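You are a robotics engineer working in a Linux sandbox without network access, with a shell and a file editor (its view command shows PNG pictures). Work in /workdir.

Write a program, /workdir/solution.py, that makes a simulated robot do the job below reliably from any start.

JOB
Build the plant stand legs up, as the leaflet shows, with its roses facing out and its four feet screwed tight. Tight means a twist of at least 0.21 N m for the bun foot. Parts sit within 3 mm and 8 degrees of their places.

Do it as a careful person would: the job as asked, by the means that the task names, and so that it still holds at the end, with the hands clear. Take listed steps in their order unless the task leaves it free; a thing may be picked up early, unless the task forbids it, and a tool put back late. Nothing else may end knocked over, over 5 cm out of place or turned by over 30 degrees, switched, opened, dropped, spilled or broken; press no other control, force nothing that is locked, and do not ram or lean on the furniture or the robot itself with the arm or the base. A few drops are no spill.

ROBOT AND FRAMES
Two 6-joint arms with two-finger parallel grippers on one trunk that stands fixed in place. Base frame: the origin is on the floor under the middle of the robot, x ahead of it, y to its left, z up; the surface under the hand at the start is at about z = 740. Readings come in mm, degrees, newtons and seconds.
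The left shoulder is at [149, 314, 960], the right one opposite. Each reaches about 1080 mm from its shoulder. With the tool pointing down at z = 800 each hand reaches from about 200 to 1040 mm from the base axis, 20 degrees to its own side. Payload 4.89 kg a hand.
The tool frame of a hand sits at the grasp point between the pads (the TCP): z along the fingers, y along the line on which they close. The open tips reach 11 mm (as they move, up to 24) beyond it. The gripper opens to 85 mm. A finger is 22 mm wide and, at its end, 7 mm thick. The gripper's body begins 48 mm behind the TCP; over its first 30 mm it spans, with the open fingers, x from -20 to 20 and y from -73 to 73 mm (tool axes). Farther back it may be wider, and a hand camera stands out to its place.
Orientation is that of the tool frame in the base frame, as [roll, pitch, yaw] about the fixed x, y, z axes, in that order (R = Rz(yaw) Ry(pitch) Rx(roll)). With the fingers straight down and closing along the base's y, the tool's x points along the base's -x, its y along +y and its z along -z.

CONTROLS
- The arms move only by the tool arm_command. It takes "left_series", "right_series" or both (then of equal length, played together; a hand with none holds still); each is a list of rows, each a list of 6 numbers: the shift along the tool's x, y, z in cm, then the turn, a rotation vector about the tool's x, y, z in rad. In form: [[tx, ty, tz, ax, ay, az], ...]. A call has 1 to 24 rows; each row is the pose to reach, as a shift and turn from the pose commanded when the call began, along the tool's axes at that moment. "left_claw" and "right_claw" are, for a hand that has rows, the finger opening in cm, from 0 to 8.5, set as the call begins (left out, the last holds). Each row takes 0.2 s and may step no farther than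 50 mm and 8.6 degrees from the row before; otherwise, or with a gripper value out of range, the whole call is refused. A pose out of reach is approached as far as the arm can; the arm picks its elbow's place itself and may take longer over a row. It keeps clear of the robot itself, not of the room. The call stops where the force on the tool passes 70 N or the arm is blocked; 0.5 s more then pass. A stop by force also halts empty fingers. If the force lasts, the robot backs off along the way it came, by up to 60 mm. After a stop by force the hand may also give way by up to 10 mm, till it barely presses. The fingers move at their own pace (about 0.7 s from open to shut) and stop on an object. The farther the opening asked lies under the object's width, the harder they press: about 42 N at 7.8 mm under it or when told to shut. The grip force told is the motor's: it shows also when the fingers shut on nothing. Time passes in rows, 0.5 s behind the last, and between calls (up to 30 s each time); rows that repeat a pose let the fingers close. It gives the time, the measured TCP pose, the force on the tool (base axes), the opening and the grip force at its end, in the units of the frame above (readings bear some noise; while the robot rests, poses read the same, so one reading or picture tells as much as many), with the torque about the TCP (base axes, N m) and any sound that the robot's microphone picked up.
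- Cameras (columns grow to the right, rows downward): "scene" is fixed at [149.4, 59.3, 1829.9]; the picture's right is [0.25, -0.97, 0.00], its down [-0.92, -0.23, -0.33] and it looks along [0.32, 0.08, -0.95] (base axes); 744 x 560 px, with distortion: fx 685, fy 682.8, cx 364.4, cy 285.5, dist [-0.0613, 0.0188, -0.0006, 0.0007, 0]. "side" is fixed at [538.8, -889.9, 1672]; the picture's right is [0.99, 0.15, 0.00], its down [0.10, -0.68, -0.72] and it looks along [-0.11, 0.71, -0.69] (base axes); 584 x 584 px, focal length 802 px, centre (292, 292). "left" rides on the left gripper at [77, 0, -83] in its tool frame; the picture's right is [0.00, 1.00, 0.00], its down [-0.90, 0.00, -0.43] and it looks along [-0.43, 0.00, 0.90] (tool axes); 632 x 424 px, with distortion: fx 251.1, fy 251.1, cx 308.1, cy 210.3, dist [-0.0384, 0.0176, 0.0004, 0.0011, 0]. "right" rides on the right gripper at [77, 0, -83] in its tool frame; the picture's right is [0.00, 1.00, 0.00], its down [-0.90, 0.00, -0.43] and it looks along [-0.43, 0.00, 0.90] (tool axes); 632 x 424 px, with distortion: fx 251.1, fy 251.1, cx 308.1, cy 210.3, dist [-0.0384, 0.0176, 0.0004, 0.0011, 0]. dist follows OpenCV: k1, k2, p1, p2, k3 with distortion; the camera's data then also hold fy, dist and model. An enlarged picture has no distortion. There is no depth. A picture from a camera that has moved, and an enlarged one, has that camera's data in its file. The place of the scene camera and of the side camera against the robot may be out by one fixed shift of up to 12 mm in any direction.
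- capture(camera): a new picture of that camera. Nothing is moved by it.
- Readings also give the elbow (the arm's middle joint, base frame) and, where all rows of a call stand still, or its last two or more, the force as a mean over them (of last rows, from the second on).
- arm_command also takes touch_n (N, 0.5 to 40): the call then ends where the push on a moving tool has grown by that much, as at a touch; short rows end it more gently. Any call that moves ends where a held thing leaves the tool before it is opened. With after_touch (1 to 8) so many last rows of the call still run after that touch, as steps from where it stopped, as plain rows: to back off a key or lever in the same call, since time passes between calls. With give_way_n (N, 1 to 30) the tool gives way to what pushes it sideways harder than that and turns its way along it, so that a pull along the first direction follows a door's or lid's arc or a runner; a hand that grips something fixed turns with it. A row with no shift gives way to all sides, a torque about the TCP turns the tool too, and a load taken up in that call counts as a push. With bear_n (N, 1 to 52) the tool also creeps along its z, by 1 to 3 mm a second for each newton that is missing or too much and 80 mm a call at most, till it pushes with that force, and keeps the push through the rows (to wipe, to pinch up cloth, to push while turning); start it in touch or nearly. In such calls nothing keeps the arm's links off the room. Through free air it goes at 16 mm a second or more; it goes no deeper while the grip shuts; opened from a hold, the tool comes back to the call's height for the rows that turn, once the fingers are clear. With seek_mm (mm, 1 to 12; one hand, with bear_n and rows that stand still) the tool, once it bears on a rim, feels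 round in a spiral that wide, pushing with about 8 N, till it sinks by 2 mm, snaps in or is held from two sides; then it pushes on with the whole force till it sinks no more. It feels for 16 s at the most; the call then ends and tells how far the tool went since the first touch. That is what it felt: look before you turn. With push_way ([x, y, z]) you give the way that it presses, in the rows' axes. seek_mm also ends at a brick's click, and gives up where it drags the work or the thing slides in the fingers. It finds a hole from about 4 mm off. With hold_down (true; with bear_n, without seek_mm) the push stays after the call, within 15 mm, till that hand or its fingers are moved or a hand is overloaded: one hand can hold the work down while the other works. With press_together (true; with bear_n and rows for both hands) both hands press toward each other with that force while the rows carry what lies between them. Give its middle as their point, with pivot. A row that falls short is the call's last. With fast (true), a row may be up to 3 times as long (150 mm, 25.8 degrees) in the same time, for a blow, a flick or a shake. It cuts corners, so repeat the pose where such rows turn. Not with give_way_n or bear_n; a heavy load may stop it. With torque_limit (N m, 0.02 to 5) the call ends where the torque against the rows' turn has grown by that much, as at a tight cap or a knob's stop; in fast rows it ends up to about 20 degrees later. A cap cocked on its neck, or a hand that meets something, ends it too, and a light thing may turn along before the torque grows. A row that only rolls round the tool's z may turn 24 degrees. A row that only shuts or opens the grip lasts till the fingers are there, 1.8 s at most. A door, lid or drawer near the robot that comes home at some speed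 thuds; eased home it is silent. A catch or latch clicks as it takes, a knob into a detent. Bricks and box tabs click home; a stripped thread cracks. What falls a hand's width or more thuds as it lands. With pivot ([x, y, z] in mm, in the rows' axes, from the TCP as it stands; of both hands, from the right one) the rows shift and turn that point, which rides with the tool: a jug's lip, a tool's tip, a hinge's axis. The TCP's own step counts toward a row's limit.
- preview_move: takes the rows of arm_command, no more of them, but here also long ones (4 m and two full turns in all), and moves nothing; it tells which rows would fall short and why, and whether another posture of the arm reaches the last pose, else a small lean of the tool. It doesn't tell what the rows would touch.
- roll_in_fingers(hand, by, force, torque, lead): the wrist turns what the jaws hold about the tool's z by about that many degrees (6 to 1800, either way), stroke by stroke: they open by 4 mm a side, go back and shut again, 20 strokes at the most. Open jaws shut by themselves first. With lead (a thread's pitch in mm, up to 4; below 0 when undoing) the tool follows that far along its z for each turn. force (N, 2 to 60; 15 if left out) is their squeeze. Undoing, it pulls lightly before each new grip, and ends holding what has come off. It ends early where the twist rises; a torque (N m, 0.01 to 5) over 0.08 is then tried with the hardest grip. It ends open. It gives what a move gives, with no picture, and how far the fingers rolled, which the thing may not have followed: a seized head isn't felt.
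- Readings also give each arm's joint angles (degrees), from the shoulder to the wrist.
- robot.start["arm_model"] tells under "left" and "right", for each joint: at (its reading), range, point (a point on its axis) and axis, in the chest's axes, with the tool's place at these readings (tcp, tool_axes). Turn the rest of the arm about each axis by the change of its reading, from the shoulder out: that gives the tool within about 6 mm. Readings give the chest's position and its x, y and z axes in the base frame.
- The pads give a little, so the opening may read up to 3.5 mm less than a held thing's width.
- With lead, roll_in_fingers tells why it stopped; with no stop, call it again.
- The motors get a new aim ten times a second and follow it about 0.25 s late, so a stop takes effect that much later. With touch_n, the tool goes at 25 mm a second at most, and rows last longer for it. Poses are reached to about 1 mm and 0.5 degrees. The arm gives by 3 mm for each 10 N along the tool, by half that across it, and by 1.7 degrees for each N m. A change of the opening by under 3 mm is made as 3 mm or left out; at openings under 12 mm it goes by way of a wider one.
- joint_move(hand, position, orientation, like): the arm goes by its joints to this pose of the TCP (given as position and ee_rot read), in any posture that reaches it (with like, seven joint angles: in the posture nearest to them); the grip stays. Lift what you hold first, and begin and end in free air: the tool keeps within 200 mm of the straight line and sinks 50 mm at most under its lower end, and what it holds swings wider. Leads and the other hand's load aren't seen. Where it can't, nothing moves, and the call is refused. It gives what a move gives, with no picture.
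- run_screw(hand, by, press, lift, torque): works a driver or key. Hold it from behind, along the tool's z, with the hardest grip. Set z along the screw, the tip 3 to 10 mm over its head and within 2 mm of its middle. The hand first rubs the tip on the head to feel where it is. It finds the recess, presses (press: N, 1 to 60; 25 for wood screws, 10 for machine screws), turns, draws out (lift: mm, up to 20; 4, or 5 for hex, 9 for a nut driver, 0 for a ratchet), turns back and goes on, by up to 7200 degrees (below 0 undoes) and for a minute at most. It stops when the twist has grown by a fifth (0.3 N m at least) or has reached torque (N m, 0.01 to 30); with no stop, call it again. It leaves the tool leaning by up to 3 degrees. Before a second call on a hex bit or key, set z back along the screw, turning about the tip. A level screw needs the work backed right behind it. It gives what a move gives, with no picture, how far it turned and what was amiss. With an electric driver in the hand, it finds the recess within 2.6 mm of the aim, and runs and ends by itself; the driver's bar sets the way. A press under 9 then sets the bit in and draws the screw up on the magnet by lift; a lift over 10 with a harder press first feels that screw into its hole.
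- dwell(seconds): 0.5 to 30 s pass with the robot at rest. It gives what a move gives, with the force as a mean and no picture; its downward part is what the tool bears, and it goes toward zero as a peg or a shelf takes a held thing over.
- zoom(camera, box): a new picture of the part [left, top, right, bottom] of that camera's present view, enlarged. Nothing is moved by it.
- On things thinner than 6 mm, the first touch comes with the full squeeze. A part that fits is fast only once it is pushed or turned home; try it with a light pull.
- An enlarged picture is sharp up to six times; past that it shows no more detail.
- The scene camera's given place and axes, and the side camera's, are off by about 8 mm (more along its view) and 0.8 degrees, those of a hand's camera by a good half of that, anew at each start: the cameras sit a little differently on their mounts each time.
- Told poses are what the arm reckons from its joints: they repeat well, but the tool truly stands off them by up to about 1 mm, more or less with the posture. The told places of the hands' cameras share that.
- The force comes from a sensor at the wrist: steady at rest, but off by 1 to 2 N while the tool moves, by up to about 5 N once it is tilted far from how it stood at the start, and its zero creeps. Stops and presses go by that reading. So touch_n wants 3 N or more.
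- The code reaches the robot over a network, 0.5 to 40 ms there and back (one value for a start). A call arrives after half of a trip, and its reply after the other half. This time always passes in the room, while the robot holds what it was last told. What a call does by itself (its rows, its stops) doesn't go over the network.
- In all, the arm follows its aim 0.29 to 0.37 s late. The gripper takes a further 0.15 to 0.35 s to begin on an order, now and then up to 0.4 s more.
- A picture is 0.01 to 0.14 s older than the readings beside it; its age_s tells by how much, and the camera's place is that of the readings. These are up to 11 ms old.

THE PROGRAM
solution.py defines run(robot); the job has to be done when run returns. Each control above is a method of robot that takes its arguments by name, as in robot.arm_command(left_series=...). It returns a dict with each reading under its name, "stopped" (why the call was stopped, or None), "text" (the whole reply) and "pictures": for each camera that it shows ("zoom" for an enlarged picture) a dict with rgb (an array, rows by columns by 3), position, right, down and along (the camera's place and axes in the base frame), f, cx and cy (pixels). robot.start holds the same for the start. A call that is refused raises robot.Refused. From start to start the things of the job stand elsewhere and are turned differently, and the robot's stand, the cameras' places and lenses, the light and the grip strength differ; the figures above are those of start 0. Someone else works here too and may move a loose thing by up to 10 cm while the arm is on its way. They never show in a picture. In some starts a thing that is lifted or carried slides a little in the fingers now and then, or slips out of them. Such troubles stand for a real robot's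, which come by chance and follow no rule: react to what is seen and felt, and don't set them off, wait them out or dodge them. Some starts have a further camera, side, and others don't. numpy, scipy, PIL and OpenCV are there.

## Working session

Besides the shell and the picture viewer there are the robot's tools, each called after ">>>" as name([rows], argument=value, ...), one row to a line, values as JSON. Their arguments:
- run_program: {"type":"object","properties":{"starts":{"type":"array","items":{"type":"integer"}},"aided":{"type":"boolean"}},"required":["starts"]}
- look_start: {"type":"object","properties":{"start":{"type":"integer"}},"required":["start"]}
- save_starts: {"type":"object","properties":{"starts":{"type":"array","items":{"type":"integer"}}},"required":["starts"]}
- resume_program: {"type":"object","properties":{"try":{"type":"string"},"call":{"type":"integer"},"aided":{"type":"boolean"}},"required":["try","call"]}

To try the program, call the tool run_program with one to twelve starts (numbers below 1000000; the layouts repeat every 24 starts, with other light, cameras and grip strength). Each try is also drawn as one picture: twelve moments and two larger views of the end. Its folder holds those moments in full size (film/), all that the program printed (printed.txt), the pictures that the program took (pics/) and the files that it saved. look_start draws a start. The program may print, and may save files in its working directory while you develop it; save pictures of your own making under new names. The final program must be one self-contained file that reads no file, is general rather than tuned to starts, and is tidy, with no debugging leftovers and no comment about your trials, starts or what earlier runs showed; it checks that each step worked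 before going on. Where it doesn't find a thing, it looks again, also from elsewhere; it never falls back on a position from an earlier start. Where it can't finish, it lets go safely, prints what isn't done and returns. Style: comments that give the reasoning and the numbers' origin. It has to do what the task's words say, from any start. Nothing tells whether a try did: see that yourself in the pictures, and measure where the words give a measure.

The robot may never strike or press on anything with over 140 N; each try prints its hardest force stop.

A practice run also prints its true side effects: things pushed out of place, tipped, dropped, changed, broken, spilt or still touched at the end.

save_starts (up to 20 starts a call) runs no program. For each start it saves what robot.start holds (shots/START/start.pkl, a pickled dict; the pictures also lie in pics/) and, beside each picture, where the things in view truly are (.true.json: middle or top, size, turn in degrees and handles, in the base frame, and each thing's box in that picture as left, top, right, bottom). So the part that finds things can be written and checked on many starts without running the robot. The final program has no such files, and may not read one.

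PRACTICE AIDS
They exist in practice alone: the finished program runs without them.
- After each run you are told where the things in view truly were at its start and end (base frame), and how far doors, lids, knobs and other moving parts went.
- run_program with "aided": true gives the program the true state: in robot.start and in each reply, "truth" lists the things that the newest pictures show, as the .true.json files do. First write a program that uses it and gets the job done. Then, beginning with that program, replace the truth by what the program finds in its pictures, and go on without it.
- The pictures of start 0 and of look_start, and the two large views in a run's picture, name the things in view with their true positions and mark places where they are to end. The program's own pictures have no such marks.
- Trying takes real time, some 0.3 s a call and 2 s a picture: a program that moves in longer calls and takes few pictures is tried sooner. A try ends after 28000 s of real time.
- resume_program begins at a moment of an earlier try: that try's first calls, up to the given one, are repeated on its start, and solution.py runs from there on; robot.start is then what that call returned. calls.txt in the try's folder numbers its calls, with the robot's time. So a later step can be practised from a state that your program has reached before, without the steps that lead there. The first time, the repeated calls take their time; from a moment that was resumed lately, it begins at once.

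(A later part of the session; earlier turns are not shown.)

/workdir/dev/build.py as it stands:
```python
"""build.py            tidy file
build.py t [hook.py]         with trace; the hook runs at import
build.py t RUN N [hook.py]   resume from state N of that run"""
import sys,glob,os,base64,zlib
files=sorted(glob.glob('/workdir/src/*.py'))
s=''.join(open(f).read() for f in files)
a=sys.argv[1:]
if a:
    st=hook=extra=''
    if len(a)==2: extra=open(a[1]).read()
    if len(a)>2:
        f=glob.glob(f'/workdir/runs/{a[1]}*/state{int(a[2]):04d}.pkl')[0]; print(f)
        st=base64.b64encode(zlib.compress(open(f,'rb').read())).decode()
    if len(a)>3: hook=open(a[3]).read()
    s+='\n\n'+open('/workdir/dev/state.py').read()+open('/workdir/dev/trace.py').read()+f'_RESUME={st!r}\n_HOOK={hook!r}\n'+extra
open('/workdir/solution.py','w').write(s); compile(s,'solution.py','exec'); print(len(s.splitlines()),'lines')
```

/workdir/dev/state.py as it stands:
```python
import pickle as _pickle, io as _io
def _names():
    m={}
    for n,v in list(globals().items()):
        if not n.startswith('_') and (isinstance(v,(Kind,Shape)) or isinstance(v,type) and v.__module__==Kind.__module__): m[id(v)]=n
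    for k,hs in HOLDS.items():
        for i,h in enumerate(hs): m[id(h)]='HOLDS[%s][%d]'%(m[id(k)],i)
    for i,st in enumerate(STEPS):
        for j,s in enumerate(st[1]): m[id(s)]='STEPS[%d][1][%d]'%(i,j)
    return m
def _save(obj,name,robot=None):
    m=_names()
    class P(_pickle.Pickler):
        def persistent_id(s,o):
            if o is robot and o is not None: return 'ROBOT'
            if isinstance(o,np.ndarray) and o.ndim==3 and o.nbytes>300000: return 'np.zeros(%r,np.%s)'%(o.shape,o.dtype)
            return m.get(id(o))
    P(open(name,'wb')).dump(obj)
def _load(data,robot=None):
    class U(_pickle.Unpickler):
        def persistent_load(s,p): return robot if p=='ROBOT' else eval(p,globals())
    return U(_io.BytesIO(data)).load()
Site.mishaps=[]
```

```bash
cd /workdir; cat src/00_head.py src/90_build.py; cat /tmp/novel2.txt | cut -c1-220
```

```text
"""Builds the plant stand legs up, in the leaflet's order.

The scene camera finds the bench and the loose parts; a hand camera then fits each part's edges
just before it is gripped, again in the fingers, and together with the stand just before it goes on.
Lengths are in mm, angles in degrees, forces in N. Poses are 4 x 4 matrices in the base frame.
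"""
import copy
import functools
import itertools

import cv2
import numpy as np
from scipy.optimize import differential_evolution
from scipy.spatial.transform import Rotation

cv2.setNumThreads(1)



# ---------------------------------------------------------------- putting the stand together

TIGHT = 0.3     # N m; the 0.21 asked for, and three times the torque sensor's scatter
PITCH = 1.0     # of the rods' M6 thread


def rods_at(kind, seat):
    """The rods that tell where a part goes. A rail's far rod is behind the fingers; the other three stand in for it."""
    if kind is RAILS:
        return [T[:3, 3] for T in at_corners(0)]
    return apply(seat, [[-ROD_PITCH, 0, 0], [ROD_PITCH, 0, 0]] if kind is APRONS else [[0, 0, 0]])


class Builder(Handler):
    """Takes the parts from the bench to their seats."""

    def sight_stand(self, hand):
        """Follow small shifts of the stand, if enough of it shows; tightening a foot turns it by some degrees."""
        site, view = self.site, self.look(hand)
        rails = [part for part in site.built_in() if part.kind is RAILS]
        shape, place, own = (CROSS, rails[0].seat, rails) if len(rails) == 2 else (STAND, LEVEL, [site.stand])
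        others = screens(site.things, site.stand.middle, *own)
        for mm, degrees, reach in ((2, 0.7, 4), (5, 3, 12), (8, 5, 22)):
            T, support = fit([view], shape, site.stand.pose @ place, lying_freedom(mm, degrees), reach, others)
            if support > 0.6 and len(Edges(view, shape, T, 1.2, others).points) > 60:
                site.move_stand(T @ inverse(place))
                return

    def sight_built(self, hand, part, fresh=False):
        """Measure where a part sits on the stand, and if it is fresh there, which way round; gives whether it was found."""
        site, kind = self.site, part.kind
        view, others = self.look(hand, part.pose, part.shape.bounds), site.screens(part)
        freedom, reach = spreads([1, 1, 4 if fresh else 0.2], [0.1, 0.1, 4]), 10 if fresh else 3
        # A block is free to spin on its rod.
        for spin in range(0, 90, 10) if kind is BLOCKS else [0]:
            T, support = fit([view], part.shape, part.pose @ turn("z", spin), freedom, reach, others)
            if support > kind.least + 0.2 * (spin > 0):
                break
        else:
            return False
        part.pose = right_way_round(view, kind, T, others) if fresh or spin else T
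        part.place = inverse(site.stand.pose) @ part.pose
        # One picture tells the height to about 3 mm. A block that has a tongue in a slot can neither turn far nor come off.
        off, turned = apart(part.seat, part.place)
        joined = kind is BLOCKS and any(t.kind is APRONS and norm(t.middle - part.middle) < 90 for t in site.built_in())
        if (off > 7 or turned > 8) and not joined:
            part.seat = None
            raise Trouble(f"a {kind.name} doesn't sit as it should")
        return True

    def sight_tips(self, hand, rods):
        """The stand's pose as the tips of these rods show it."""
        site = self.site
        views, others = [], site.screens(site.stand)
        for rod in rods:
            T = site.stand.pose @ shift(*rod[:2], ROD_TIP)
            if self.rig.lens(hand).shows(T[:3, 3], 12):
                views.append(self.look(hand, T, box(-3, 3, -3, 3, -14, 0)))
        freedom = spreads([2, 2, 0.1], [0.02, 0.02, 0.5 * (len(views) > 1)])
        T, support = fit(views, TIPS, site.stand.pose, freedom, 4, others) if views else (None, 0.0)
        if support < 0.5:
            raise Trouble("the stand is no longer where it was")
        return T

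    def sight_seat(self, hand, kind, seat):
        """The pose that a part takes at a seat, measured on the very rods or slots that it goes onto."""
        if kind is not APRONS:
            return self.sight_tips(hand, rods_at(kind, seat)) @ seat
        blocks = [min(self.site.of(BLOCKS), key=lambda b: norm(b.seat[:3, 3] - rod)) for rod in rods_at(kind, seat)]
        if not all([self.sight_built(hand, block) for block in blocks]):
            raise Trouble("a corner block is no longer where it was")
        # The tongues reach into the slots from 16 to 12 mm off the rods.
        ends = [apply(block.pose, slot) for block, slot in zip(blocks, ([14, 0, 0], [0, 14, 0]))]
        T = self.site.stand.pose @ seat
        twist = heading(ends[1] - ends[0]) - heading(T[:3, 0])
        return shift(*np.mean(ends, 0)[:2], T[2, 3]) @ turn("z", twist) @ shift(*-T[:3, 3]) @ T

    def aiming_pose(self, hand, seat, hover):
        """A pose beside `hover` from which neither the fingers nor their part hide what it goes onto."""
        def merit(offset):
            tool = shift(*offset) @ hover
            lens = self.rig.lens(hand, tool)
            seen = lens.shows(marks, 12) & in_sight(lens.eye, marks, [(fingers, tool, 3.0), (load.part.shape, tool @ load.seated, 2.0)])
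            # Should the part fall, it is easier to get at beside the stand than inside it.
            return seen.mean() - 0.002 * norm(offset) + 0.002 * offset @ unit(stand[:3, :3] @ seat[:3, 3] * [1, 1, 0])

        load, stand = self.site.loads[hand], self.site.stand.pose
        fingers, kind = Shape(hidden=finger_boxes(self.rig.opening(hand))), load.part.kind
        ring = (BOARD + BLOCK_HEIGHT, 16) if kind is APRONS else (ROD_TIP, 7)
        marks = apply(stand, np.vstack([ring_marks(*rod[:2], *ring, 1, 8)[:, :3] for rod in rods_at(kind, seat)]))
        across = hover[:3, 1]
        offsets = [y * across + x * np.cross(across, UP) for y in (-40, 40, -58, 58) for x in (0, -25, 25)]
        room, skin = self._room(hand, NO_ARM), self._skin(hand, None)
        poses = (shift(*offset) @ hover for offset in sorted(offsets, key=merit, reverse=True))
        return next((T for T in poses if room.gap_along([T], skin) > 0), hover)

    def take_aim(self, hand, seat, spin, high):
        """Measure the held part and its seat from the same place, so that the camera's errors cancel."""
        site, load = self.site, self.site.loads[hand]
        self.check_hold(hand, True)
        hover = load.tool_for(raised(site.stand.pose @ seat @ spin, high))
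        self.travel(hand, self.aiming_pose(hand, seat, hover), below=high)
        self.check_hold(hand, self.sight_held(hand, closely=True))
        self.sight_stand(hand)
        return self.sight_seat(hand, load.part.kind, seat) @ spin

    def release_height(self, hand, pose, high):
        """How far above its seat a part has to be let go, as it now sits in the fingers, for the hand to stay clear."""
        load = self.site.loads[hand]
        room, tool = self._room(hand, NO_ARM), load.tool_for(pose)
        # A rail is let go just short of where the two notches can catch, so that it is free to find its way.
        for early in [RAIL_HEIGHT + 1.5] if load.part.kind is RAILS else EARLY.get(load.part.kind, [0]):
            way = [raised(tool, h) for h in np.linspace(early, high, 9)]
            gap = min(room.gap_along(way, hand_skin(opening)) for opening in (load.hold.width, load.hold.opening))
            if gap > (1.5 if 0 < early < 12 else -1.5):
                return early
        raise Stuck(f"the {load.part.kind.name} sits too badly in the fingers")

    def start_on(self, hand, pose, mouth, feel):
        """Bring a part down past the rods' tips or the slots' rims; gives whether it went in."""
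        rig, load = self.rig, self.site.loads[hand]
        tool, kind = load.tool_for(pose), load.part.kind
        self.move(hand, raised(tool, rig.pose(hand)[2, 3] - tool[2, 3]))
        if kind is APRONS and rig.glide(hand, raised(tool, mouth + 35), 20.0):
            return False
        offset = self.line_up(hand, raised(tool, mouth + 5))
        if offset is None:
            return False
        free_torque = rig.torque(hand) if kind in LONG else None
        rig.glide(hand, raised(tool, mouth - (10.5 if kind is RAILS else 8)) @ offset, 1.5, touch_n=5)
        if feel and kind not in LONG and rig.pose(hand)[2, 3] - tool[2, 3] > mouth - 4:
            rig.bear_down(hand, 12, np.zeros((2, 3)), seek_mm=3)
        if rig.pose(hand)[2, 3] - tool[2, 3] > mouth - 4:
            return False
        # A long part that catches at one end tips in the fingers, which takes 0.2 N m, before the force tells.
        return kind not in LONG or abs((rig.torque(hand) - free_torque) @ tool[:3, 1]) < 0.13

    def lower(self, hand, pose, early):
        """Let a part that has been started slide down till it is `early` short of its seat, or can go on alone."""
        rig, load = self.rig, self.site.loads[hand]

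        def left():
            return (rig.pose(hand) @ load.seated)[2, 3] - pose[2, 3] - early

        for nudge in ring_marks(0, 0, 3, 1.0, 1, 7)[[0, 3, 6, 2, 5, 1, 4, 0], :3]:
            stopped = left() > 6 and rig.glide(hand, raised(rig.aim[hand], 4 - left()), 5.0, touch_n=14)
            if not stopped:
                rig.glide(hand, raised(rig.aim[hand], -left() - 2 * (early == 0)), 1.5, touch_n=6)
            if left() > 3 and load.part.kind is not APRONS:
                self.sight_held(hand)
            if left() < 3 or left() + early < EARLY.get(load.part.kind, [0])[-1]:
                return
            # A tip or an edge has caught inside; ease off and come down a little to one side.
            self.move(hand, shift(*nudge) @ rig.aim[hand])
        raise Stuck(f"the {load.part.kind.name} sticks above its seat")

    def feel_top(self, hand, point, over, forces=()):
        """How far a part's top is above the point where it belongs, felt with shut fingers that start `over` it.

        While it stands proud, they rub it down with these forces in turn.
        """
        rig, tool = self.rig, self.rig.aim[hand]
        lowest_tip = [np.clip(-200 * tool[2, 0], -11, 11), 0, tip_reach(0)]
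        tool = shift(*point - apply(tool, lowest_tip)) @ tool
        self.move(hand, raised(rig.aim[hand], tool[2, 3] + over - rig.aim[hand][2, 3]), 12.0)
        self.move(hand, raised(tool, over))
        rig.grip(hand, 0)
        rig.glide(hand, raised(tool, -4), 1.5, touch_n=4)
        for force in forces:
            if rig.pose(hand)[2, 3] - tool[2, 3] < 2.5:
                break
            # The circle is wider than the play on the rods, the joints' sticking and the arm's give together.
            rig.bear_down(hand, force, np.vstack([ring_marks(0, 0, 0, 3.5, 1, 10)[:, :3]] * 2 + [np.zeros((2, 3))]))
        proud = rig.pose(hand)[2, 3] - tool[2, 3]
        self.move(hand, raised(tool, over), 12.0)
        return proud

    def press_home(self, hand, pose, load, early):
        """Press an apron or a rail onto its seat; gives whether it is down."""
        kind = load.part.kind
        # The rods leave room over an apron only where it was held; the upper rail is pressed on the crossing.
        along = apply(inverse(load.seated), [0, 0, tip_reach(0)])[0]
        point = apply(pose, [0.0 if pose[2, 2] < 0 else along, 0, 0])
        point[2] = apply(pose, kind.shape.hull)[:, 2].max()
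        return self.feel_top(hand, point, early + 8, (6, 10, 16)) < 2.5

    def roll(self, hand, pose, way):
        """Turn a foot on (way 1) or off (-1) till it stops or comes free; gives the reason for the stop."""
        rig = self.rig
        # The thread takes four turns, and a call makes about three.
        for _ in range(4):
            stopped = rig.call("roll_in_fingers", hand=hand, by=1800 * way, force=20, lead=PITCH * way,
                               torque=TIGHT if way > 0 else 3 * TIGHT)["stopped"]
            rig.aim[hand] = rig.pose(hand)
            if stopped:
                return stopped
            # The strokes drift off the foot's axis.
            self.move(hand, shift(*pose[:2, 3] - rig.aim[hand][:2, 3]) @ rig.aim[hand])
        return ""

    def screw(self, hand, pose):
        """Screw on a foot that has been started on its rod; if it doesn't end tight and down on the rail, take it off again."""
        rig, load = self.rig, self.site.loads[hand]
        rig.glide(hand, raised(rig.aim[hand], -4), 1.0, touch_n=4)
        del self.site.loads[hand]
        tight, tool = "torque asked" in self.roll(hand, pose, 1), rig.aim[hand]
        proud = self.feel_top(hand, pose[:3, 3] + FOOT_HEIGHT * UP, 20)
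        if not tight or proud > 2:
            rig.grip(hand, load.hold.opening)
            self.move(hand, shift(*load.tool_for(raised(pose, proud))[:3, 3] - tool[:3, 3]) @ tool, 5.0)
            self.roll(hand, pose, -1)
            rig.grip(hand, load.hold.shut)
            self.site.loads[hand] = load
            raise BadHold("a bun foot doesn't screw down")

    def thread(self, hand, seat, spin):
        """Start the held part on its rods or in its slots, and lower it or screw it down."""
        rig, site, load = self.rig, self.site, self.site.loads[hand]
        kind = load.part.kind
        high = ROD_TIP + SIGHT - seat_height(kind, seat)
        for attempt in range(3):
            pose = self.take_aim(hand, seat, spin, high)
            early = self.release_height(hand, site.stand.pose @ seat @ spin, high)
            if self.start_on(hand, pose, BLOCK_HEIGHT if kind is APRONS else high - SIGHT, attempt > 0):
                return self.screw(hand, pose) if kind is FEET else self.lower(hand, pose, early)
            self.move(hand, raised(rig.aim[hand], pose[2, 3] + high - load.part.pose[2, 3]), 18.0)
        raise Stuck(f"the {kind.name} doesn't go on")

    def put_on(self, grip, seat):
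        """Put the held part on its seat, and make sure by touch and by sight that it is there."""
        rig, site, hand = self.rig, self.site, grip.hand
        load, part = site.loads[hand], site.loads[hand].part
        kind, spin = part.kind, inverse(site.stand.pose @ seat) @ grip.pose
        try:
            self.thread(hand, seat, spin)
        except Dropped:
            # A part that was already lined up has most likely fallen onto its seat.
            if kind is FEET or norm((part.pose - site.stand.pose @ seat)[:2, 3]) > 6:
                raise
            part.lost = False
        pose = site.stand.pose @ seat @ spin
        site.loads.pop(hand, None)
        rig.grip(hand, load.hold.opening)
        # The rods keep the hand off blocks and legs, which have nothing to catch on.
        down = kind not in LONG or self.press_home(hand, pose, load, part.pose[2, 3] - pose[2, 3])
        part.seat = part.place = seat
        site.move_stand(site.stand.pose)
        above = load.tool_for(pose)[2, 3] + ROD_TIP + SIGHT - seat_height(kind, seat) - 30
        self.move(hand, raised(rig.aim[hand], max(above - rig.aim[hand][2, 3], 20)), 18.0)
        self.sight_stand(hand)
        if not (kind is FEET or self.sight_built(hand, part, fresh=True) and down):
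            part.seat, part.lost = None, True
            raise Trouble(f"the {kind.name} isn't down on its seat")

    def lift_clear(self):
        """Raise each busy hand, with what it holds, over what is near it."""
        rig, site = self.rig, self.site
        site.forget_lost()
        for hand in HANDS:
            if not self.parked[hand]:
                lowest = apply(rig.pose(hand), self._skin(hand, None))[:, 2].min()
                near = norm(rig.pose(hand)[:2, 3] - site.stand.pose[:2, 3]) < 170
                rise = site.bench[2, 3] + (ROD_TIP + 25 if near else 30) - lowest
                if rise > 0:
                    rig.glide(hand, raised(rig.pose(hand), rise), 12.0)

    def recover(self, troubles):
        """Get the hands clear and empty; unless only a hold was bad, look over the bench anew."""
        self.lift_clear()
        if self.site.loads and len(troubles) > 1:
            self.survey(True)
        for hand in list(self.site.loads):
            self.put_back(hand)
        if not all(isinstance(trouble, BadHold) for trouble in troubles):
            self.survey(True)

    def advance(self, kind, seats):
        """Make one move toward filling one of these seats."""
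        site = self.site
        if not site.loose(kind):
            site.refuted.clear()
            raise Trouble(f"a {kind.name} is not to be found")
        busy = next((hand for hand in HANDS if not self.parked[hand]), None)
        plan = Planner(self.rig, site).next_move(site.loose(kind), seats, busy)
        if not plan:
            for part in site.loose(kind):
                site.refute(part)
            raise Trouble(f"no hand can get at a {kind.name}")
        part, pick, put, seat = plan
        try:
            if self.pick(part, pick):
                if seat is not None:
                    self.put_on(put, seat)
                else:
                    self.rake(put) if isinstance(put, Stroke) else self.set_down(put)
        except Trouble as trouble:
            if not isinstance(trouble, (BadHold, Dropped)):
                part.mishaps.append((pick.hand, pick.hold))
            elif isinstance(trouble, Stuck):
                site.mishaps.append((pick.hand, pick.hold, seat.tobytes()))
            raise

    def steps_left(self):
        """The leaflet's steps that aren't finished: the kind of part, its free seats, and how many are to go on."""
        for kind, seats, count in STEPS:
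            taken = [part.seat for part in self.site.built_in() if part.kind is kind]
            done = sum(any(T is seat for seat in seats) for T in taken)
            if done < count:
                # The second rail goes across the first.
                yield kind, [seat for seat in seats if not any(T[:3, 0] @ seat[:3, 0] > 0.9 for T in taken)], count - done

    def build(self):
        """Work through the steps; give up when many moves and troubles in a row bring nothing."""
        most, effort, troubles = 0, 0, []
        for kind, seats, _ in iter(lambda: next(self.steps_left(), None), None):
            built = len(self.site.built_in())
            most, effort = max(most, built), 0 if built > most else effort + (3 if troubles else 1)
            if effort > 50:
                return
            try:
                if troubles:
                    self.recover(troubles)
                    troubles = []
                else:
                    self.advance(kind, seats)
            except (Trouble, ValueError, cv2.error) as trouble:
                # A picture that the fitting can make nothing of is a trouble like any other.
                print(trouble)
                troubles.append(trouble)

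    def stand_down(self):
        """Leave both hands empty and away from the work."""
        self.lift_clear()
        for step, hands in ((self.put_back, list(self.site.loads)), (self.park, HANDS)):
            for hand in hands:
                try:
                    step(hand)
                except Trouble as trouble:
                    print(trouble)


def run(robot):
    builder = Builder(robot)
    try:
        builder.calibrate()
        builder.survey(False)
        builder.build()
    except Trouble as trouble:
        print(trouble)
    builder.stand_down()
    left = [f"{count} x {kind.name}" for kind, _, count in builder.steps_left()]
    print("Not done; still to go on: " + ", ".join(left) if left else "The stand is built and its feet are tight.")
121 robot [-496. -748.] -0 picks 21 gap 99 T=115  | MOVED leg [490. -91.]
122 robot [-446. -688.] -0 picks 20 gap 93 T=42  | 
120 robot [-546. -644.] 45 picks 24 gap 55 T=157  | RAKE
124 robot [-250. -633.] -0 picks 22 gap 99 T=40  | UNREACH
123 robot [-196. -594.] 0 picks 23 gap 99 T=59  | MOVED corner block [  53. -437.]; UNREACH
126 robot [-546. -644.] 45 picks 26 gap 53 T=91  | RAKE
125 robot [-544. -694.] 45 picks 23 gap 98 T=114  | MOVED bun foot [162. -44.]; RAKE
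127 robot [-494. -795.] 0 picks 19 gap 99 T=30  | MOVED corner block [  93. -296.]
128 robot [-495. -595.] 0 picks 22 gap 99 T=73  | 
129 robot [-596. -592.] 45 picks 22 gap 99 T=61  | MOVED leg [443. -43.]
130 robot [-495. -595.] 0 picks 25 gap 99 T=91  | 
131 robot [-498. -643.] -0 picks 24 gap 99 T=108  | MOVED corner block [397. -78.]
132 robot [-446. -688.] -0 picks 21 gap 99 T=51  | 
133 robot [-494. -795.] 0 picks 21 gap 99 T=46  | MOVED corner block [  83. -398.]
```

```bash
sleep 578; wc -l < /tmp/novel2.txt; grep -E 'LEFT|EXC' /tmp/novel2.txt
```

```text
32
147 robot [-495. -597.] 0 picks 13 gap 99 T=160 LEFT leg[[562.0, -153.0]] | MOVED leg [ 562. -153.]; no hand can get at a leg
```

```bash
sleep 578; wc -l < /tmp/novel2.txt; grep -E 'LEFT|EXC' /tmp/novel2.txt
```

```text
47
147 robot [-495. -597.] 0 picks 13 gap 99 T=160 LEFT leg[[562.0, -153.0]] | MOVED leg [ 562. -153.]; no hand can get at a leg
```

```bash
sleep 578; wc -l < /tmp/novel2.txt; grep -E 'LEFT|EXC' /tmp/novel2.txt
```

```text
66
147 robot [-495. -597.] 0 picks 13 gap 99 T=160 LEFT leg[[562.0, -153.0]] | MOVED leg [ 562. -153.]; no hand can get at a leg
```

```bash
sleep 578; wc -l < /tmp/novel2.txt; grep -E 'LEFT|EXC' /tmp/novel2.txt
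```

```text
80
147 robot [-495. -597.] 0 picks 13 gap 99 T=160 LEFT leg[[562.0, -153.0]] | MOVED leg [ 562. -153.]; no hand can get at a leg
```

```bash
cd /workdir; cat /tmp/dbg1.py; cat /tmp/map.py; cat /tmp/nv.py; cat /tmp/dbg3.py
```

```text
import sys; sys.path.insert(0,'/workdir/dev')
import novel as NV; from novel import *; from plan_pic import plan_pic
def describe(site,plan):
    if not plan: return 'None'
    part,pick,put,seat=plan; B=inverse(site.bench)
    s='%s %s %s tilt %d %s'%(part.kind.name,apply(B,part.middle)[:2].round(),pick.hand,dry.tilt(pick.tool),'T'*(pick.hold not in HOLDS[part.kind]))
    if isinstance(put,Stroke): return s+' RAKE %s %s style %s'%(put.part.kind.name,apply(B,put.part.middle)[:2].round(),np.round(np.array(put.style)-[heading(site.bench[:3,0]),0,0,0]))
    return s+(' -> seat' if seat is not None else ' -> %s'%apply(B,put.pose[:3,3])[:2].round())
def names(site,*without):
    out=['bench','walls','beyond','trunk']+[t.kind.name for t in site.things if t not in without and t not in site.carried()]
    return out+['clutter']*len(site.clutter)+['self','other']
def tight(P,part,g,*without):
    room=Room(P.rig.arms[g.hand],P.site.solids(part,*without),NO_ARM); gaps,Q=P._gaps(room,g,12.)
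    if gaps is None: return 'out of reach'
    T=inverse(P.site.bench)@g.tool
    return str([(n,round(x,1)) for n,x in zip(names(P.site,part,*without),gaps.tolist()) if x<8])+' z %s x %s play %.0f'%(T[:3,2].round(2),T[:3,0].round(2),room.arm.play(Q))
if __name__=='__main__':
  for n in map(int,sys.argv[1:]):
    rig,site=novel(n); print('==',n)
    for k in range(6):
        P=Planner(rig,site); plan=P.fetch_early(); print(describe(site,plan))
        if not plan: break
        part,pick,put,seat=plan
        if isinstance(put,Stroke): put.part.pose=shift(*put.pull*(1-12/norm(put.pull)))@put.part.pose
        else: part.pose=put.pose
    P=Planner(rig,site)
    for p in site.loose(*PARTS):
        if apply(inverse(site.bench),p.middle)[0]>330 and p.kind not in LONG and not P.picks(p):
            gap,g=P.squeeze_in(p); print('  stuck',p.kind.name,apply(inverse(site.bench),p.middle)[:2].round(),round(gap,1),g and tight(P,p,g))
import sys; sys.path.insert(0,'/workdir/dev'); sys.path.insert(0,'/tmp')
from dbg1 import *
n=int(sys.argv[1]); rig,site=novel(n)
foot=site.loose(FEET)[0]; site.things=[t for t in site.things if t.kind not in (BLOCKS,LEGS,FEET)]+[foot]
B=inverse(site.bench); print(n,'pegs',(B@site.of(PEGS)[0].pose)[:2,3].round(),'sheet corner',apply(B@site.of(SHEET)[0].pose,[[-210,0,0],[210,0,0]]).round().tolist(),'top',(B@site.stand.pose)[:2,3].round())
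ys=range(-25,-201,-25); print('    ',*['%5d'%y for y in ys])
for x in range(470,289,-20):
    row=[]
    for y in ys:
        foot.pose=site.bench@shift(x,y,0); P=Planner(rig,site)
        pts=apply(foot.pose,FEET.skin)
        if any(s.distance(apply(inverse(U),pts)).min()<0 for s,U,_ in site.solids(foot) if s is not BENCH and s is not WALLS): row.append('    #'); continue
        if any(P.on_bench('right',h,foot,foot.pose) for h in HOLDS[FEET]): row.append('   ok')
        else: row.append('%5.0f'%max(P.squeeze_in(foot)[0],-99))
    print(x,'',*row,flush=True)
import sys; sys.path.insert(0,'/workdir/dev')
import novel; from novel import *; from plan_pic import plan_pic
ims=[]
for n in (22,47,73,31,54,57,102,107,6):
    rig,site=novel(n); B=inverse(site.bench)
    ims.append(plan_pic(G,site,rig,title=f'{n} sh {[apply(B,rig.arms[h].shoulder)[:2].round().tolist() for h in HANDS]}'))
Image.fromarray(np.vstack([np.hstack(ims[k:k+3]) for k in (0,3,6)])).save('/workdir/pics/m.png')
import sys; sys.path.insert(0,'/workdir/dev'); sys.path.insert(0,'/tmp')
from dbg1 import *
nm=Planner.next_move
def next_move(s,parts,seats,busy):
    p=nm(s,parts,seats,busy)
    if not p:
        w=lambda *a: sys.stdout.write(' '.join(map(str,a))+'\n'); part=parts[0]; B=inverse(s.site.bench)
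        w('picks',[(g.hand,dry.tilt(g.tool),HOLDS[part.kind].index(g.hold)) for g in s.picks(part)])
        w('finishes',[(h,i) for h in HANDS for i,hold in enumerate(HOLDS[part.kind]) if s.finishes(h,hold,part.kind,seats)])
        w('spots',[(B@T)[:2,3].round().tolist() for T in s.site.free_spots(part)])
        gap,g=s.squeeze_in(part); w(gap,tight(s,part,g))
        raise KeyboardInterrupt
    return p
Planner.next_move=next_move
for n in map(int,sys.argv[1:]): sys.stdout.write(NV.one(n)+'\n')
```

```bash
cd /workdir; cat src/75_plan.py
```

```text
# ---------------------------------------------------------------- choosing how to grip

HOVER = 60.0        # the hand stops this far over a grip; it clears the pegs and every part's top
SIGHT = 45.0        # with a part this far over a rod, the hand's camera sees the tip past it
SPARE = 16.0        # the fingers open this much wider than the part
LEAST_GAP = -2.0    # as a last resort the hand may use up this much of the obstacles' margins
RUN_UP = 12.0       # a rake comes down this far behind its part
NO_ARM = np.array([[0, 0, -1e4, 0]])


def raised(T, height):
    return shift(z=height) @ T


class Hold:
    """A way to grip a part: the tool's pose in the part's frame, the width between the pads, a cost."""

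    def __init__(self, tool, width, cost, spare=SPARE):
        self.tool, self.width, self.cost, self.opening = tool, width, cost, width + spare
        # Fingers that shut farther than this are empty; a block taken by its corners may turn to two thirds of that width.
        self.least = 0.55 * width
        # This gives the full squeeze, yet fingers that lose their part don't close on a rod.
        self.shut = max(self.least - 4, 0)

    def suits(self, kind, pose):
        """The poses, all alike to a part at this one, at which the hand comes from above and takes it near its top."""
        top = apply(pose, kind.shape.hull)[:, 2].max()
        poses = [(pose @ S, pose @ S @ self.tool @ PADS) for S in SAME[kind]]
        return [T for T, pads in poses if pads[2, 2] < -0.225 and abs(pads[2, 1]) < 0.3 and top - pads[2, 3] < HOVER + 5]


def holds(width, frames, rows):
    """Each row gives x and z of the point between the fingertips, the hand's lean, and the cost."""
    return [Hold(frame @ hand_pose((x, 0, z), 0, lean) @ shift(z=-tip_reach(width)), width, cost)
            for x, z, lean, cost in rows for frame in frames]


def both_ways(*rows):
    return [(sign * x, z, sign * lean, cost) for x, z, lean, cost in rows for sign in (1, -1)]


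# Parts are taken deep, so that one that slides is still held; blocks and aprons then slide home on their own.
# A block goes far down its rod, so the hand leans to let the rod pass between palm and camera, or behind the plug.
# An apron is taken off its middle, which puts the nearer rod's tip in the nook under the camera's stalk.
# A rail is taken beside its notch, the camera over one hole. The steep leans serve for far and fallen parts.
HOLDS = {
    BLOCKS: holds(32, turns(90), [(-4, 9, -20, 0), (-4, 22, -20, 5), (-3, 14, 40, 5), (-5, 18, 55, 9), (5, 18, -60, 9), (0, 7, 0, 1),
                                  (-2, 9, 20, 2), (4, 14, -40, 3), (4, 24, -70, 9)] + both_ways((5, 27, 30, 12), (5, 26, 45, 13))),
    APRONS: holds(14, turns(180), [(22, 13, 0, 0), (22, 25, 0, 5), (0, 13, 0, 1), (-22, 13, 0, 2)] + both_ways(
        (-4, 20, 25, 3), (-8, 18, 45, 6), (42, 20, 0, 7), (38, 20, 25, 8), (35, 18, 45, 9), (35, 22, 62, 10))),
    LEGS: holds(27, [LEVEL], [(0, 57, 0, 0)] + both_ways((-6, 62, 20, 2), (-9, 62, 32, 3), (-12, 62, 45, 4), (-9, 66, 75, 9), *(
        (x, z + dz, lean, cost + abs(dz) / 7) for dz in (0, -20, 20) for x, z, lean, cost in
        ((-4, 58, 45, 5), (-6, 52, 60, 6), (-9, 45, 90, 3), (-6, 40, 120, 5), (-4, 34, 135, 6))))),
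    RAILS: holds(20, [LEVEL, RAIL_FLIP], [(28, 2.5, 0, 0), (-28, 2.5, 0, 2)] + both_ways(
        (24, 6.6, 25, 4), (-24, 6.6, 25, 4), (24, 9.8, 45, 8), (-24, 9.8, 45, 8), (55, 2.5, 0, 6), (55, 6.6, 25, 10))),
    FEET: holds(32, [LEVEL], [(0, 3.5, 0, 0)] + both_ways(
        (-2.6, 6, 20, 2), (-3.5, 8.3, 32, 3), (-4.5, 10.3, 45, 4), (-5, 12, 57, 6), (-5, 13, 66, 8), (-9, 13, 90, 4), (-4.5, 16, 135, 6))),
}
# An apron or a rail that lies the wrong way is stood on end, and laid down again with a grip from another side.
# The camera had better be over the part, since it would see it end-on from the other side.
BY_THE_END = [(-85, 9.8, -45, 20), (-85, 6.6, -25, 22), (85, 9.8, 45, 25), (85, 6.6, 25, 27)]
# Taken by one end, the fingers pointing along it, a rail also serves as a rake.
RAKE_HOLDS = holds(20, [LEVEL, RAIL_FLIP], BY_THE_END[:1])
HOLDS[RAILS] += RAKE_HOLDS + holds(20, [LEVEL, RAIL_FLIP], BY_THE_END[1:])
HOLDS[RAILS] += holds(12, [shift(0, 10, 6) @ turn("x", 90)], BY_THE_END + both_ways((28, 2.5, 0, 2)))
HOLDS[APRONS] += holds(39, [shift(0, 6 * side, 19.5) @ turn("x", 90 * side) for side in (1, -1)],
                       [(0, 2.5, 0, 1), (-30, 9.8, -45, 6), (-30, 6.6, -25, 8), (30, 9.8, 45, 11), (30, 6.6, 25, 13)])
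# Heights over its seat at which a part may be let go; an apron is still 12 mm in its slots at the last.
EARLY = dict.fromkeys((BLOCKS, APRONS), np.arange(0, 29, 3.5))


# Where no usual hold fits, the pads may meet a part anywhere between these two points.
SPINES = {BLOCKS: [(0, 0, 12), (0, 0, 29)], APRONS: [(-46, 0, 19.5), (46, 0, 19.5)], LEGS: [(0, 0, 15), (0, 0, 80)],
          RAILS: [(-100, 0, 6), (100, 0, 6)], FEET: [(0, 0, 12), (0, 0, 15)]}


class Grip:
    """One hand at a part that has a given pose.

    The hand comes and goes through the offsets in `out`; it lets go `early` above that pose.
    """

    def __init__(self, hand, hold, pose, out=(HOVER * UP,), early=0.0):
        self.hand, self.hold, self.pose, self.out, self.early = hand, hold, pose, list(out), early
        self.tool, self.cost = pose @ hold.tool, 0.0

    def way(self, stride=22.0):
        """Tool poses from the grip outward."""
        steps = [0 * UP]
        for offset in self.out:
            steps += list(np.linspace(steps[-1], offset, int(np.ceil(norm(offset - steps[-1]) / stride)) + 1)[1:])
        return [shift(*step) @ self.tool for step in steps]


class Stroke(Grip):
    """A rail comes down behind a part and draws it toward a side; the pose is the rail's last.

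    The rail's tip slants away from that side, and may be canted across it.
    """

    def __init__(self, hand, hold, part, bench, side, slant, cant, length):
        frame = shift(*part.middle[:2], bench[2, 3]) @ turn("z", side)
        x, _, z = apply(inverse(frame) @ part.pose, part.shape.hull).T
        behind = np.max(z * np.tan(np.radians(slant)) - x) + RUN_UP
        tip = frame @ shift(length - behind, -0.3 * cant, 7) @ turn("x", -cant) @ turn("y", 90 + slant)
        pose = tip @ shift(-RAIL.bounds[1, 0], 0, -RAIL_HEIGHT)
        self.part, self.style = part, (side, slant, cant, length)
        self.pull, self.draw = length * frame[:3, 0], (length - RUN_UP) * frame[:3, 0]
        super().__init__(hand, hold, pose if hold.tool[2, 2] < 0 else pose @ RAIL_FLIP, [-self.pull, (z.max() + 15) * UP - self.pull])


def free_grip(hand, part, numbers, lift):
    """A grip from five numbers between -1 and 1, with a first lift straight up; the fingers always close level."""
    along, side, lean, deep, across = numbers
    a, b = apply(part.pose, SPINES[part.kind])
    # Something long that lies flat has to be taken across; a block may be taken by its corners.
    side = heading(b - a) + 180 * (side < 0) if norm((b - a)[:2]) > 40 else 200 * side
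    tool = hand_pose((a + b + along * (b - a)) / 2, side, 72 * lean)
    width = 2 * round(np.ptp(apply(part.pose, part.shape.hull) @ tool[:3, 1]) / 2)
    # The fingertips reach 4 to 14 mm past that point, on a thin flat part 0 to 10; it stays 5 mm inside the pads' edges.
    tool = tool @ shift(6 * across, 0, 9 + 5 * deep - 4 * (part.kind in LONG) - tip_reach(width))
    cost = abs(across) + 1.5 * (1 - deep) + abs(lean) + 0.02 * norm((b - a)[:2]) * abs(along)
    return Grip(hand, Hold(inverse(part.pose) @ tool, width, cost, 10), part.pose, [lift * UP] if lift else [])


class Planner:
    """Chooses hands and grips for the site as it is now; each check is made once."""

    def __init__(self, rig, site):
        self.rig, self.site = rig, site
        self.known = {}

    def _room(self, hand, without):
        return Room(self.rig.arms[hand], self.site.solids(*without), NO_ARM)

    @staticmethod
    def _gaps(room, grip, enough):
        """The open hand's gap to each obstacle on the way to a grip, and the joint angles there; None if out of reach."""
        Q = []
        for T in grip.way():
            Q.append(room.arm.solve(raised(T, grip.early)))
            if Q[-1] is None:
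                return None, None
        Q, skin = np.array(Q), hand_skin(grip.hold.opening)
        gaps = room.gaps(Q[:1], skin, enough)[0]
        if gaps.min() > -5 and len(Q) > 1:
            gaps = np.minimum(gaps, room.gaps(Q[1:], skin, enough).min(0))
        return gaps, Q

    def _best(self, hand, hold, poses, without, rise, early=0.0):
        """The cheapest of these poses for a hand to grip at, coming straight down from that height, or None."""
        room = self._room(hand, without)
        grips = []
        # With the camera toward the shoulder the wrist is in the middle of its range; try those first.
        for pose in sorted(poses, key=lambda T: (T @ hold.tool)[:3, 0] @ unit(T[:3, 3] - room.arm.shoulder)):
            grip = Grip(hand, hold, pose, [(rise - early) * UP], early)
            tilt = np.degrees(np.arccos(np.clip(-grip.tool[2, 2], -1, 1)))
            gaps, Q = self._gaps(room, grip, 8.0)
            if gaps is not None and gaps.min() > -0.5:
                gaps = np.minimum(gaps, room.gaps(Q[:1], hand_skin(hold.width), 8.0)[0])
            # Fingertips close over the bench, which is the first obstacle, are no fault; the arm needs play for corrections.
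            if gaps is not None and gaps[0] > -0.5 and gaps[1:].min() > 0.5:
                strain = 0.5 * np.sum(8 - gaps[1:]) + 0.3 * max(15 - room.arm.play(Q), 0) + 0.005 * abs(Q[0, 5])
                grip.cost = strain + 0.03 * tilt + 0.1 * early
                grips.append(grip)
                if strain < 1.5 * len(grips):
                    break
        return min(grips, key=lambda g: g.cost, default=None)

    def squeeze_in(self, part, *without):
        """Search all ways of pinching a part for the one with most room; gives that room and the grip."""
        def room_at(grip):
            gaps, Q = self._gaps(room, grip, 12.0)
            if gaps is None:
                # Lead the search toward poses with the wrist nearer to the shoulder.
                return -100 - 0.1 * norm(apply(grip.tool, [0, 0, -room.arm.tool]) - shoulder), 0.0
            # The part itself and the bench only have to be missed, also as the tips swing forward in shutting.
            return min(gaps[2:].min(), 12 + 12 * min(gaps[:2].min() - 2, 0)), room.arm.play(Q)

        def fault(numbers):
            grip = free_grip(hand, part, numbers, lift)
            gap, play = room_at(grip)
            return grip.hold.cost - gap - 0.2 * min(play, 12)

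        best, lift = (-np.inf, None), self.site.lift_needed(part, part.pose)
        for hand in sorted(HANDS, key=lambda h: norm(self.rig.arms[h].shoulder - part.middle)):
            room = Room(self.rig.arms[hand], [part.solid(0.0)] + self.site.solids(part, *without), NO_ARM)
            shoulder = room.arm.shoulder
            if best[0] > 6 or norm(shoulder - part.middle) > room.arm.reach:
                break
            numbers = differential_evolution(fault, [(-1, 1)] * 5, strategy="randtobest1bin", popsize=30, maxiter=40, tol=0,
                                             recombination=0.9, polish=False, seed=int(self.rig.reading["time"])).x
            grip = free_grip(hand, part, numbers, lift)
            # The way out is the freest, for hand and part, of straight up, eight slanting ones and straight back.
            ways = [apply(turn("z", a), [r, 0, max(HOVER, lift + 20)]) for r, a in [(0, 0)] + [(45, a) for a in range(0, 360, 45)]]
            ways = [Grip(hand, grip.hold, part.pose, grip.out + [end]) for end in ways + [lift * UP - 120 * grip.tool[:3, 2]]]
            around, load = self._room(hand, (part, *without)), apply(inverse(grip.hold.tool), part.kind.skin)
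            grip = max(ways, key=lambda g: room_at(g)[0] + min(around.gap_along(g.way(12)[1 + 2 * len(grip.out):], load), 2)
                       + 0.3 * around.gap_along(g.way()[-1:], hand_skin(g.hold.opening), 20.0))
            best = max(best, (room_at(grip)[0], grip), key=lambda b: b[0])
        return best

    def _once(self, key, work):
            self.known[key] = work()

    def on_bench(self, hand, hold, part, pose, *without):
        """A grip on a part that rests at this pose, or None."""
        def work():
            rise = max(HOVER, self.site.lift_needed(part, pose))
            # With an unusual hold the fingertips may meet the bench first; the part then falls the last few millimetres.
            grips = (self._best(hand, hold, hold.suits(part.kind, pose), (part, *without), rise, early)
                     for early in ([0] if hold in HOLDS[part.kind] else [0, 9]))
            grip = next(filter(None, grips), None)
            if grip:
                grip.cost += 5 * part.mishaps.count((hand, hold))
            return grip
        return self._once((hand, hold, part, pose.tobytes(), without), work)

    def on_stand(self, hand, hold, kind, seat):
        """A grip with which a part goes to this seat, or None."""
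        def work():
            pose = self.site.stand.pose @ seat
            poses, rise = [T for T in hold.suits(kind, pose) if T[2, 2] * pose[2, 2] > 0], ROD_TIP + SIGHT - seat_height(kind, seat)
            if kind is FEET and hold.tool[2, 2] > -0.999:
                # A foot is screwed on by the wrist, so the hand has to be on its axis.
                return None
            grips = (self._best(hand, hold, poses, (), rise, early) for early in EARLY.get(kind, [0])[::2])
            grip = min(itertools.islice(filter(None, grips), 2), key=lambda g: g.cost, default=None)
            if grip:
                grip.cost += 5 * self.site.mishaps.count((hand, hold, seat.tobytes()))
            return grip
        return self._once((hand, hold, seat.tobytes()), work)

    def finishes(self, hand, hold, kind, seats):
        grips = [(self.on_stand(hand, hold, kind, seat), seat) for seat in seats]
        return min((g for g in grips if g[0]), key=lambda g: g[0].cost, default=None)

    def direct(self, parts, seats, busy):
        """The cheapest way from the bench straight to a seat: (part, pick, put, seat), or None."""
        best, least = None, np.inf
        for hold, hand in itertools.product(sorted(HOLDS[parts[0].kind], key=lambda h: h.cost), HANDS):
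            cost = hold.cost + 3 * (hand != busy)
            for part in parts:
                pick = cost < least and self.on_bench(hand, hold, part, part.pose)
                put = pick and cost + pick.cost < least and self.finishes(hand, hold, part.kind, seats)
                if put and cost + pick.cost + put[0].cost < least:
                    best, least = (part, pick, *put), cost + pick.cost + put[0].cost
        return best

    def picks(self, part, *without):
        grips = [self.on_bench(hand, hold, part, part.pose, *without) for hold in HOLDS[part.kind] for hand in HANDS]
        return sorted(filter(None, grips), key=lambda g: g.cost + g.hold.cost)

    def resting_places(self, part, tilt):
        """Poses in which a part can be set down on the bare bench, the better places first."""
        round_here = part.kind in (LEGS, FEET) and abs(tilt[2, 2]) > 0.9
        for spot, yaw in itertools.product(self.site.free_spots(part)[:24], [LEVEL] if round_here else turns(30)):
            if self.site.has_room(part, spot @ yaw @ tilt):
                yield spot @ yaw @ tilt

    def set_down(self, part, picks, tilts, useful):
        """A way to a place on the bench at which `useful` gives a cost: (part, pick, put, None), or None.

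        The first of the tilts for which there is a way is taken.
        """
        for tilt in tilts:
            suited, plans = [pick for pick in picks if pick.hold.suits(part.kind, tilt)][:6], []
            for pose in self.resting_places(part, tilt) if suited else ():
                ways = ((pick, self.on_bench(pick.hand, pick.hold, part, pose)) for pick in suited)
                pick, put = next((way for way in ways if way[1]), (None, None))
                cost = pick.hold.cost + pick.cost + put.cost + useful(pose) if put else np.inf
                if cost < np.inf:
                    plans.append((cost, (part, pick, put, None)))
                if len(plans) == 8:
                    break
            if plans:
                return min(plans, key=lambda plan: plan[0])[1]
        return None

    def regrip(self, part, seats):
        """A move after which the part can go straight to a seat; else one that turns it halfway to that."""
        def cheapest(options):
            options = sorted(options, key=lambda option: option[0])
            return lambda pose: next((cost + grip.cost for cost, hand, hold in options
                                      for grip in [self.on_bench(hand, hold, part, pose)] if grip), np.inf)

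        kind, picks = part.kind, self.picks(part)
        if not picks:
            return None
        upright = kind.resting(seats[0])
        options = [(hold.cost, hand, hold) for hold in HOLDS[kind] if hold.suits(kind, upright) for hand in HANDS]
        righting = cheapest(options)
        finishing = cheapest((cost + put[0].cost, hand, hold) for cost, hand, hold in options
                             for put in [self.finishes(hand, hold, kind, seats)] if put)
        if any(pick.hold.suits(kind, upright) for pick in picks):
            return self.set_down(part, picks, [upright, kind.resting(part.pose)], finishing)
        halfway = [tilts[0] for tilts, _ in kind.rests if abs(tilts[0][2, 0]) > 0.9]
        return self.set_down(part, picks, [kind.resting(part.pose)] + halfway, righting)

    @staticmethod
    def _ease(room, part, offset):
        """How well a usual hold gets at a part that is shifted so: the room that it leaves, and nearness to the shoulder."""
        tools = (shift(*offset) @ T @ hold.tool for hold in HOLDS[part.kind] for T in hold.suits(part.kind, part.pose)[::2])
        Q, best = [q for q in map(room.arm.solve, tools) if q is not None], -40.0
        if Q:
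            gaps = room.gaps(np.array(Q), hand_skin(HOLDS[part.kind][0].opening), 12.0)
            best = gaps[gaps[:, 0] > -0.5, 1:].min(1).max(initial=best)
        return best - 0.08 * norm(part.middle + offset - room.arm.shoulder)

    def best_stroke(self, part):
        """The stroke after which a part is most easily gripped, and the neighbours in its way; or None."""
        neighbours, hold, rated = self.site.neighbours(part), RAKE_HOLDS[0], []
        skin = np.vstack([hand_skin(hold.width), apply(inverse(hold.tool), RAILS.skin)])
        rooms = {hand: self._room(hand, (part, *neighbours)) for hand in HANDS}
        # A stroke has to gain something, or the part would be pushed to and fro.
        least = max(self._ease(room, part, 0 * UP) for room in rooms.values()) + 2
        # A slant of 20 degrees would tip a standing leg over.
        slants = (0, 10) if np.ptp(apply(part.pose, part.shape.hull)[:, 2]) > 60 else (0, 10, 20, 30)
        for hand, fixed in rooms.items():
            loose = Room(fixed.arm, [t.solid(2.5) for t in neighbours], NO_ARM)
            for style in itertools.product(heading(fixed.arm.shoulder - part.middle) + np.arange(-96, 97, 6), slants, (0, -12, 12)):
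                for length in (35, 50, 65, 85, 110, 150):
                    stroke = Stroke(hand, hold, part, self.site.bench, *style, length)
                    Q = [fixed.arm.solve(T) for T in stroke.way(20.0)]
                    if any(q is None for q in Q):
                        break
                    drawn = apply(inverse(stroke.tool) @ shift(*stroke.draw) @ part.pose, part.kind.skin)
                    gaps = [np.minimum(room.gaps(np.array(Q), skin, 10.0).min(0), room.gaps(np.array(Q[:length // 20]), drawn, 10.0).min(0))
                            for room in (fixed, loose)]
                    gap, in_the_way = gaps[0][1:].min(), [t for t, g in zip(neighbours, gaps[1]) if g < 5]
                    if gap < 2:
                        break
                    ease = self._once((hand, part, style[0], length), lambda: self._ease(fixed, part, stroke.draw))
                    if ease > least:
                        rated.append((ease + gap - 0.05 * norm(np.array(style[1:])) - 4 * len(in_the_way), stroke, in_the_way))
        return max(rated, key=lambda r: r[0])[1:] if rated else None

    def rake(self, part, keep_from, depth):
        """A move in which a rail draws a part toward the robot, or one that makes ready for that; or None."""
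        def pick_at(rail, pose):
            return min(filter(None, (self.on_bench(stroke.hand, hold, rail, pose) for hold in RAKE_HOLDS)), key=lambda g: g.cost, default=None)

        rails = [rail for rail in self.site.loose(RAILS) if rail is not part]
        stroke, in_the_way = rails and self.best_stroke(part) or (None, ())
        if in_the_way or not stroke:
            return in_the_way and depth and self.fetch(in_the_way[0], (part, *keep_from), depth - 1)
        for rail in rails:
            pick = pick_at(rail, rail.pose)
            if pick:
                return rail, pick, Stroke(pick.hand, pick.hold, part, self.site.bench, *stroke.style), None
        moves = (self.set_down(rail, self.picks(rail), [RAILS.nearest_rest(rail.pose)],
                               lambda pose: getattr(pick_at(rail, pose), "cost", np.inf)) for rail in rails)
        return next(filter(None, moves), None)

    def fetch(self, part, keep_from=(), depth=2):
        """A move that brings a part out into the open, or that first takes away a neighbour in the way of that."""
        def openness(pose):
            # In the open the plainest hold works, and the part is well away from where it was in the way.
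            if any(norm(pose[:3, 3] - other.middle) < 180 for other in (part, *keep_from)):
                return np.inf
            return min((grip.cost for hand in HANDS for grip in [self.on_bench(hand, HOLDS[part.kind][0], part, pose)] if grip), default=20.0)

        def lift_out(picks):
            return self.set_down(part, picks, part.kind.rests_from(part.pose), openness)

        picks, neighbours = self.picks(part), self.site.neighbours(part)
        plan = lift_out(picks)
        if plan:
            return plan
        gap, pick = self.squeeze_in(part)
        wider, freer = self.squeeze_in(part, *neighbours) if gap < 6 and depth else (gap, pick)
        for other in neighbours if wider > max(gap + 2, 2) else ():
            in_the_way = self._gaps(Room(self.rig.arms[freer.hand], [other.solid(2.5)], NO_ARM), freer, 12.0)[0][0] < min(wider, 6)
            plan = in_the_way and self.fetch(other, (part, *keep_from), depth - 1)
            if plan:
                return plan
        return (gap > 2 and not part.mishaps and lift_out([pick]) or self.rake(part, keep_from, depth)
                or gap > LEAST_GAP and lift_out([pick]))

    def fetch_early(self):
        """A move for a part that no usual hold would reach any more past the finished stand, or None."""
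        later = copy.copy(self.site)
        later.clutter = self.site.clutter + [(kind.shape, later.stand.pose @ seat, 1.5) for kind, seats, _ in STEPS for seat in seats]
        planner = Planner(self.rig, later)
        cut_off = (part for part in later.loose(*PARTS) if not any(
            planner.on_bench(hand, hold, part, part.pose, *later.neighbours(part)) for hold in HOLDS[part.kind] for hand in HANDS))
        return next(filter(None, map(self.fetch, cut_off)), None)

    def next_move(self, parts, seats, busy):
        def plans():
            yield from map(self.fetch, self.site.astray())
            yield not self.site.built_in() and self.fetch_early()
            # What stands on end doesn't stand safely, so it is laid down first.
            yield from (self.regrip(part, seats) for part in parts if part.kind in LONG and abs(part.pose[2, 0]) > 0.9)
            yield self.direct(parts, seats, busy)
            yield from (self.regrip(part, seats) for part in parts)
            yield from map(self.fetch, parts)

        if parts[0].kind is RAILS:
            # The rail that lies more nearly the right way up is the one for this step.
            parts = [max(parts, key=lambda rail: rail.pose[2, 2] * seats[0][2, 2])]
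        return next(filter(None, plans()), None)


# ---------------------------------------------------------------- the leaflet's steps
# Seats are poses in the top's frame.

def seat_height(kind, seat):
    return apply(seat, kind.shape.hull)[:, 2].min()


def at_corners(z):
    return [turn("z", a) @ shift(-ROD_PITCH, -ROD_PITCH, z) for a in (0, 90, 180, 270)]


RAIL_SEAT = BOARD + BLOCK_HEIGHT + LEG_HEIGHT
# Each step gives the kind of part, the seats that it may take, and how many go on.
STEPS = [
    (BLOCKS, at_corners(BOARD), 4),
    (APRONS, [turn("z", a) @ shift(0, -ROD_PITCH, BOARD) for a in (0, 90, 180, 270)], 4),
    (LEGS, at_corners(BOARD + BLOCK_HEIGHT), 4),
    (RAILS, [turn("z", a) @ shift(z=RAIL_SEAT) for a in (45, 135)], 1),
    (RAILS, [turn("z", a) @ shift(z=RAIL_SEAT) @ RAIL_FLIP for a in (45, 135)], 1),
    (FEET, at_corners(RAIL_SEAT + RAIL_HEIGHT), 4),
]
```

```bash
cd /workdir; OMP_NUM_THREADS=1 timeout 560 python3 /tmp/dbg3.py 147 2>&1 | cut -c1-400; grep -E 'LEFT|EXC' /tmp/novel2.txt; wc -l < /tmp/novel2.txt
```

```text
picks []
finishes [('left', 0), ('left', 1), ('left', 2), ('left', 3), ('left', 4), ('left', 5), ('left', 6), ('left', 7), ('left', 8), ('left', 9), ('left', 10), ('left', 11), ('left', 12), ('left', 19), ('left', 20), ('left', 21), ('left', 22), ('left', 29), ('left', 30), ('left', 31), ('left', 32), ('right', 0), ('right', 1), ('right', 2), ('right', 3), ('right', 4), ('right', 5), ('right', 6), ('right'
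spots [[490.0, -750.0], [445.0, -105.0], [505.0, -105.0], [490.0, -810.0], [130.0, -225.0], [520.0, -705.0], [130.0, -855.0], [100.0, -465.0], [100.0, -270.0], [205.0, -870.0], [460.0, -690.0], [400.0, -75.0], [100.0, -405.0], [520.0, -855.0], [100.0, -180.0], [175.0, -255.0], [100.0, -675.0], [85.0, -345.0], [265.0, -870.0], [400.0, -135.0], [100.0, -735.0], [475.0, -60.0], [325.0, -885.0], [535.
-24.601378386438085 [('walls', -24.6), ('leaflet', -24.6)] z [ 0.46 -0.01 -0.89] x [-0.89  0.02 -0.46] play 22
147 robot [-495. -597.] 0 picks 13 gap 99 T=188 LEFT leg[[562.0, -153.0]] | MOVED leg [ 562. -153.]
147 robot [-495. -597.] 0 picks 13 gap 99 T=160 LEFT leg[[562.0, -153.0]] | MOVED leg [ 562. -153.]; no hand can get at a leg
82
```

```bash
cd /workdir; python3 dev/build.py; rm -rf bak/src_040; cp -r src bak/src_040; python3 -m pyflakes solution.py 2>&1 | head; grep -nE "open\(|pickle|truth|\.json" solution.py
```

```text
2854 lines
python3.13: No module named pyflakes
```

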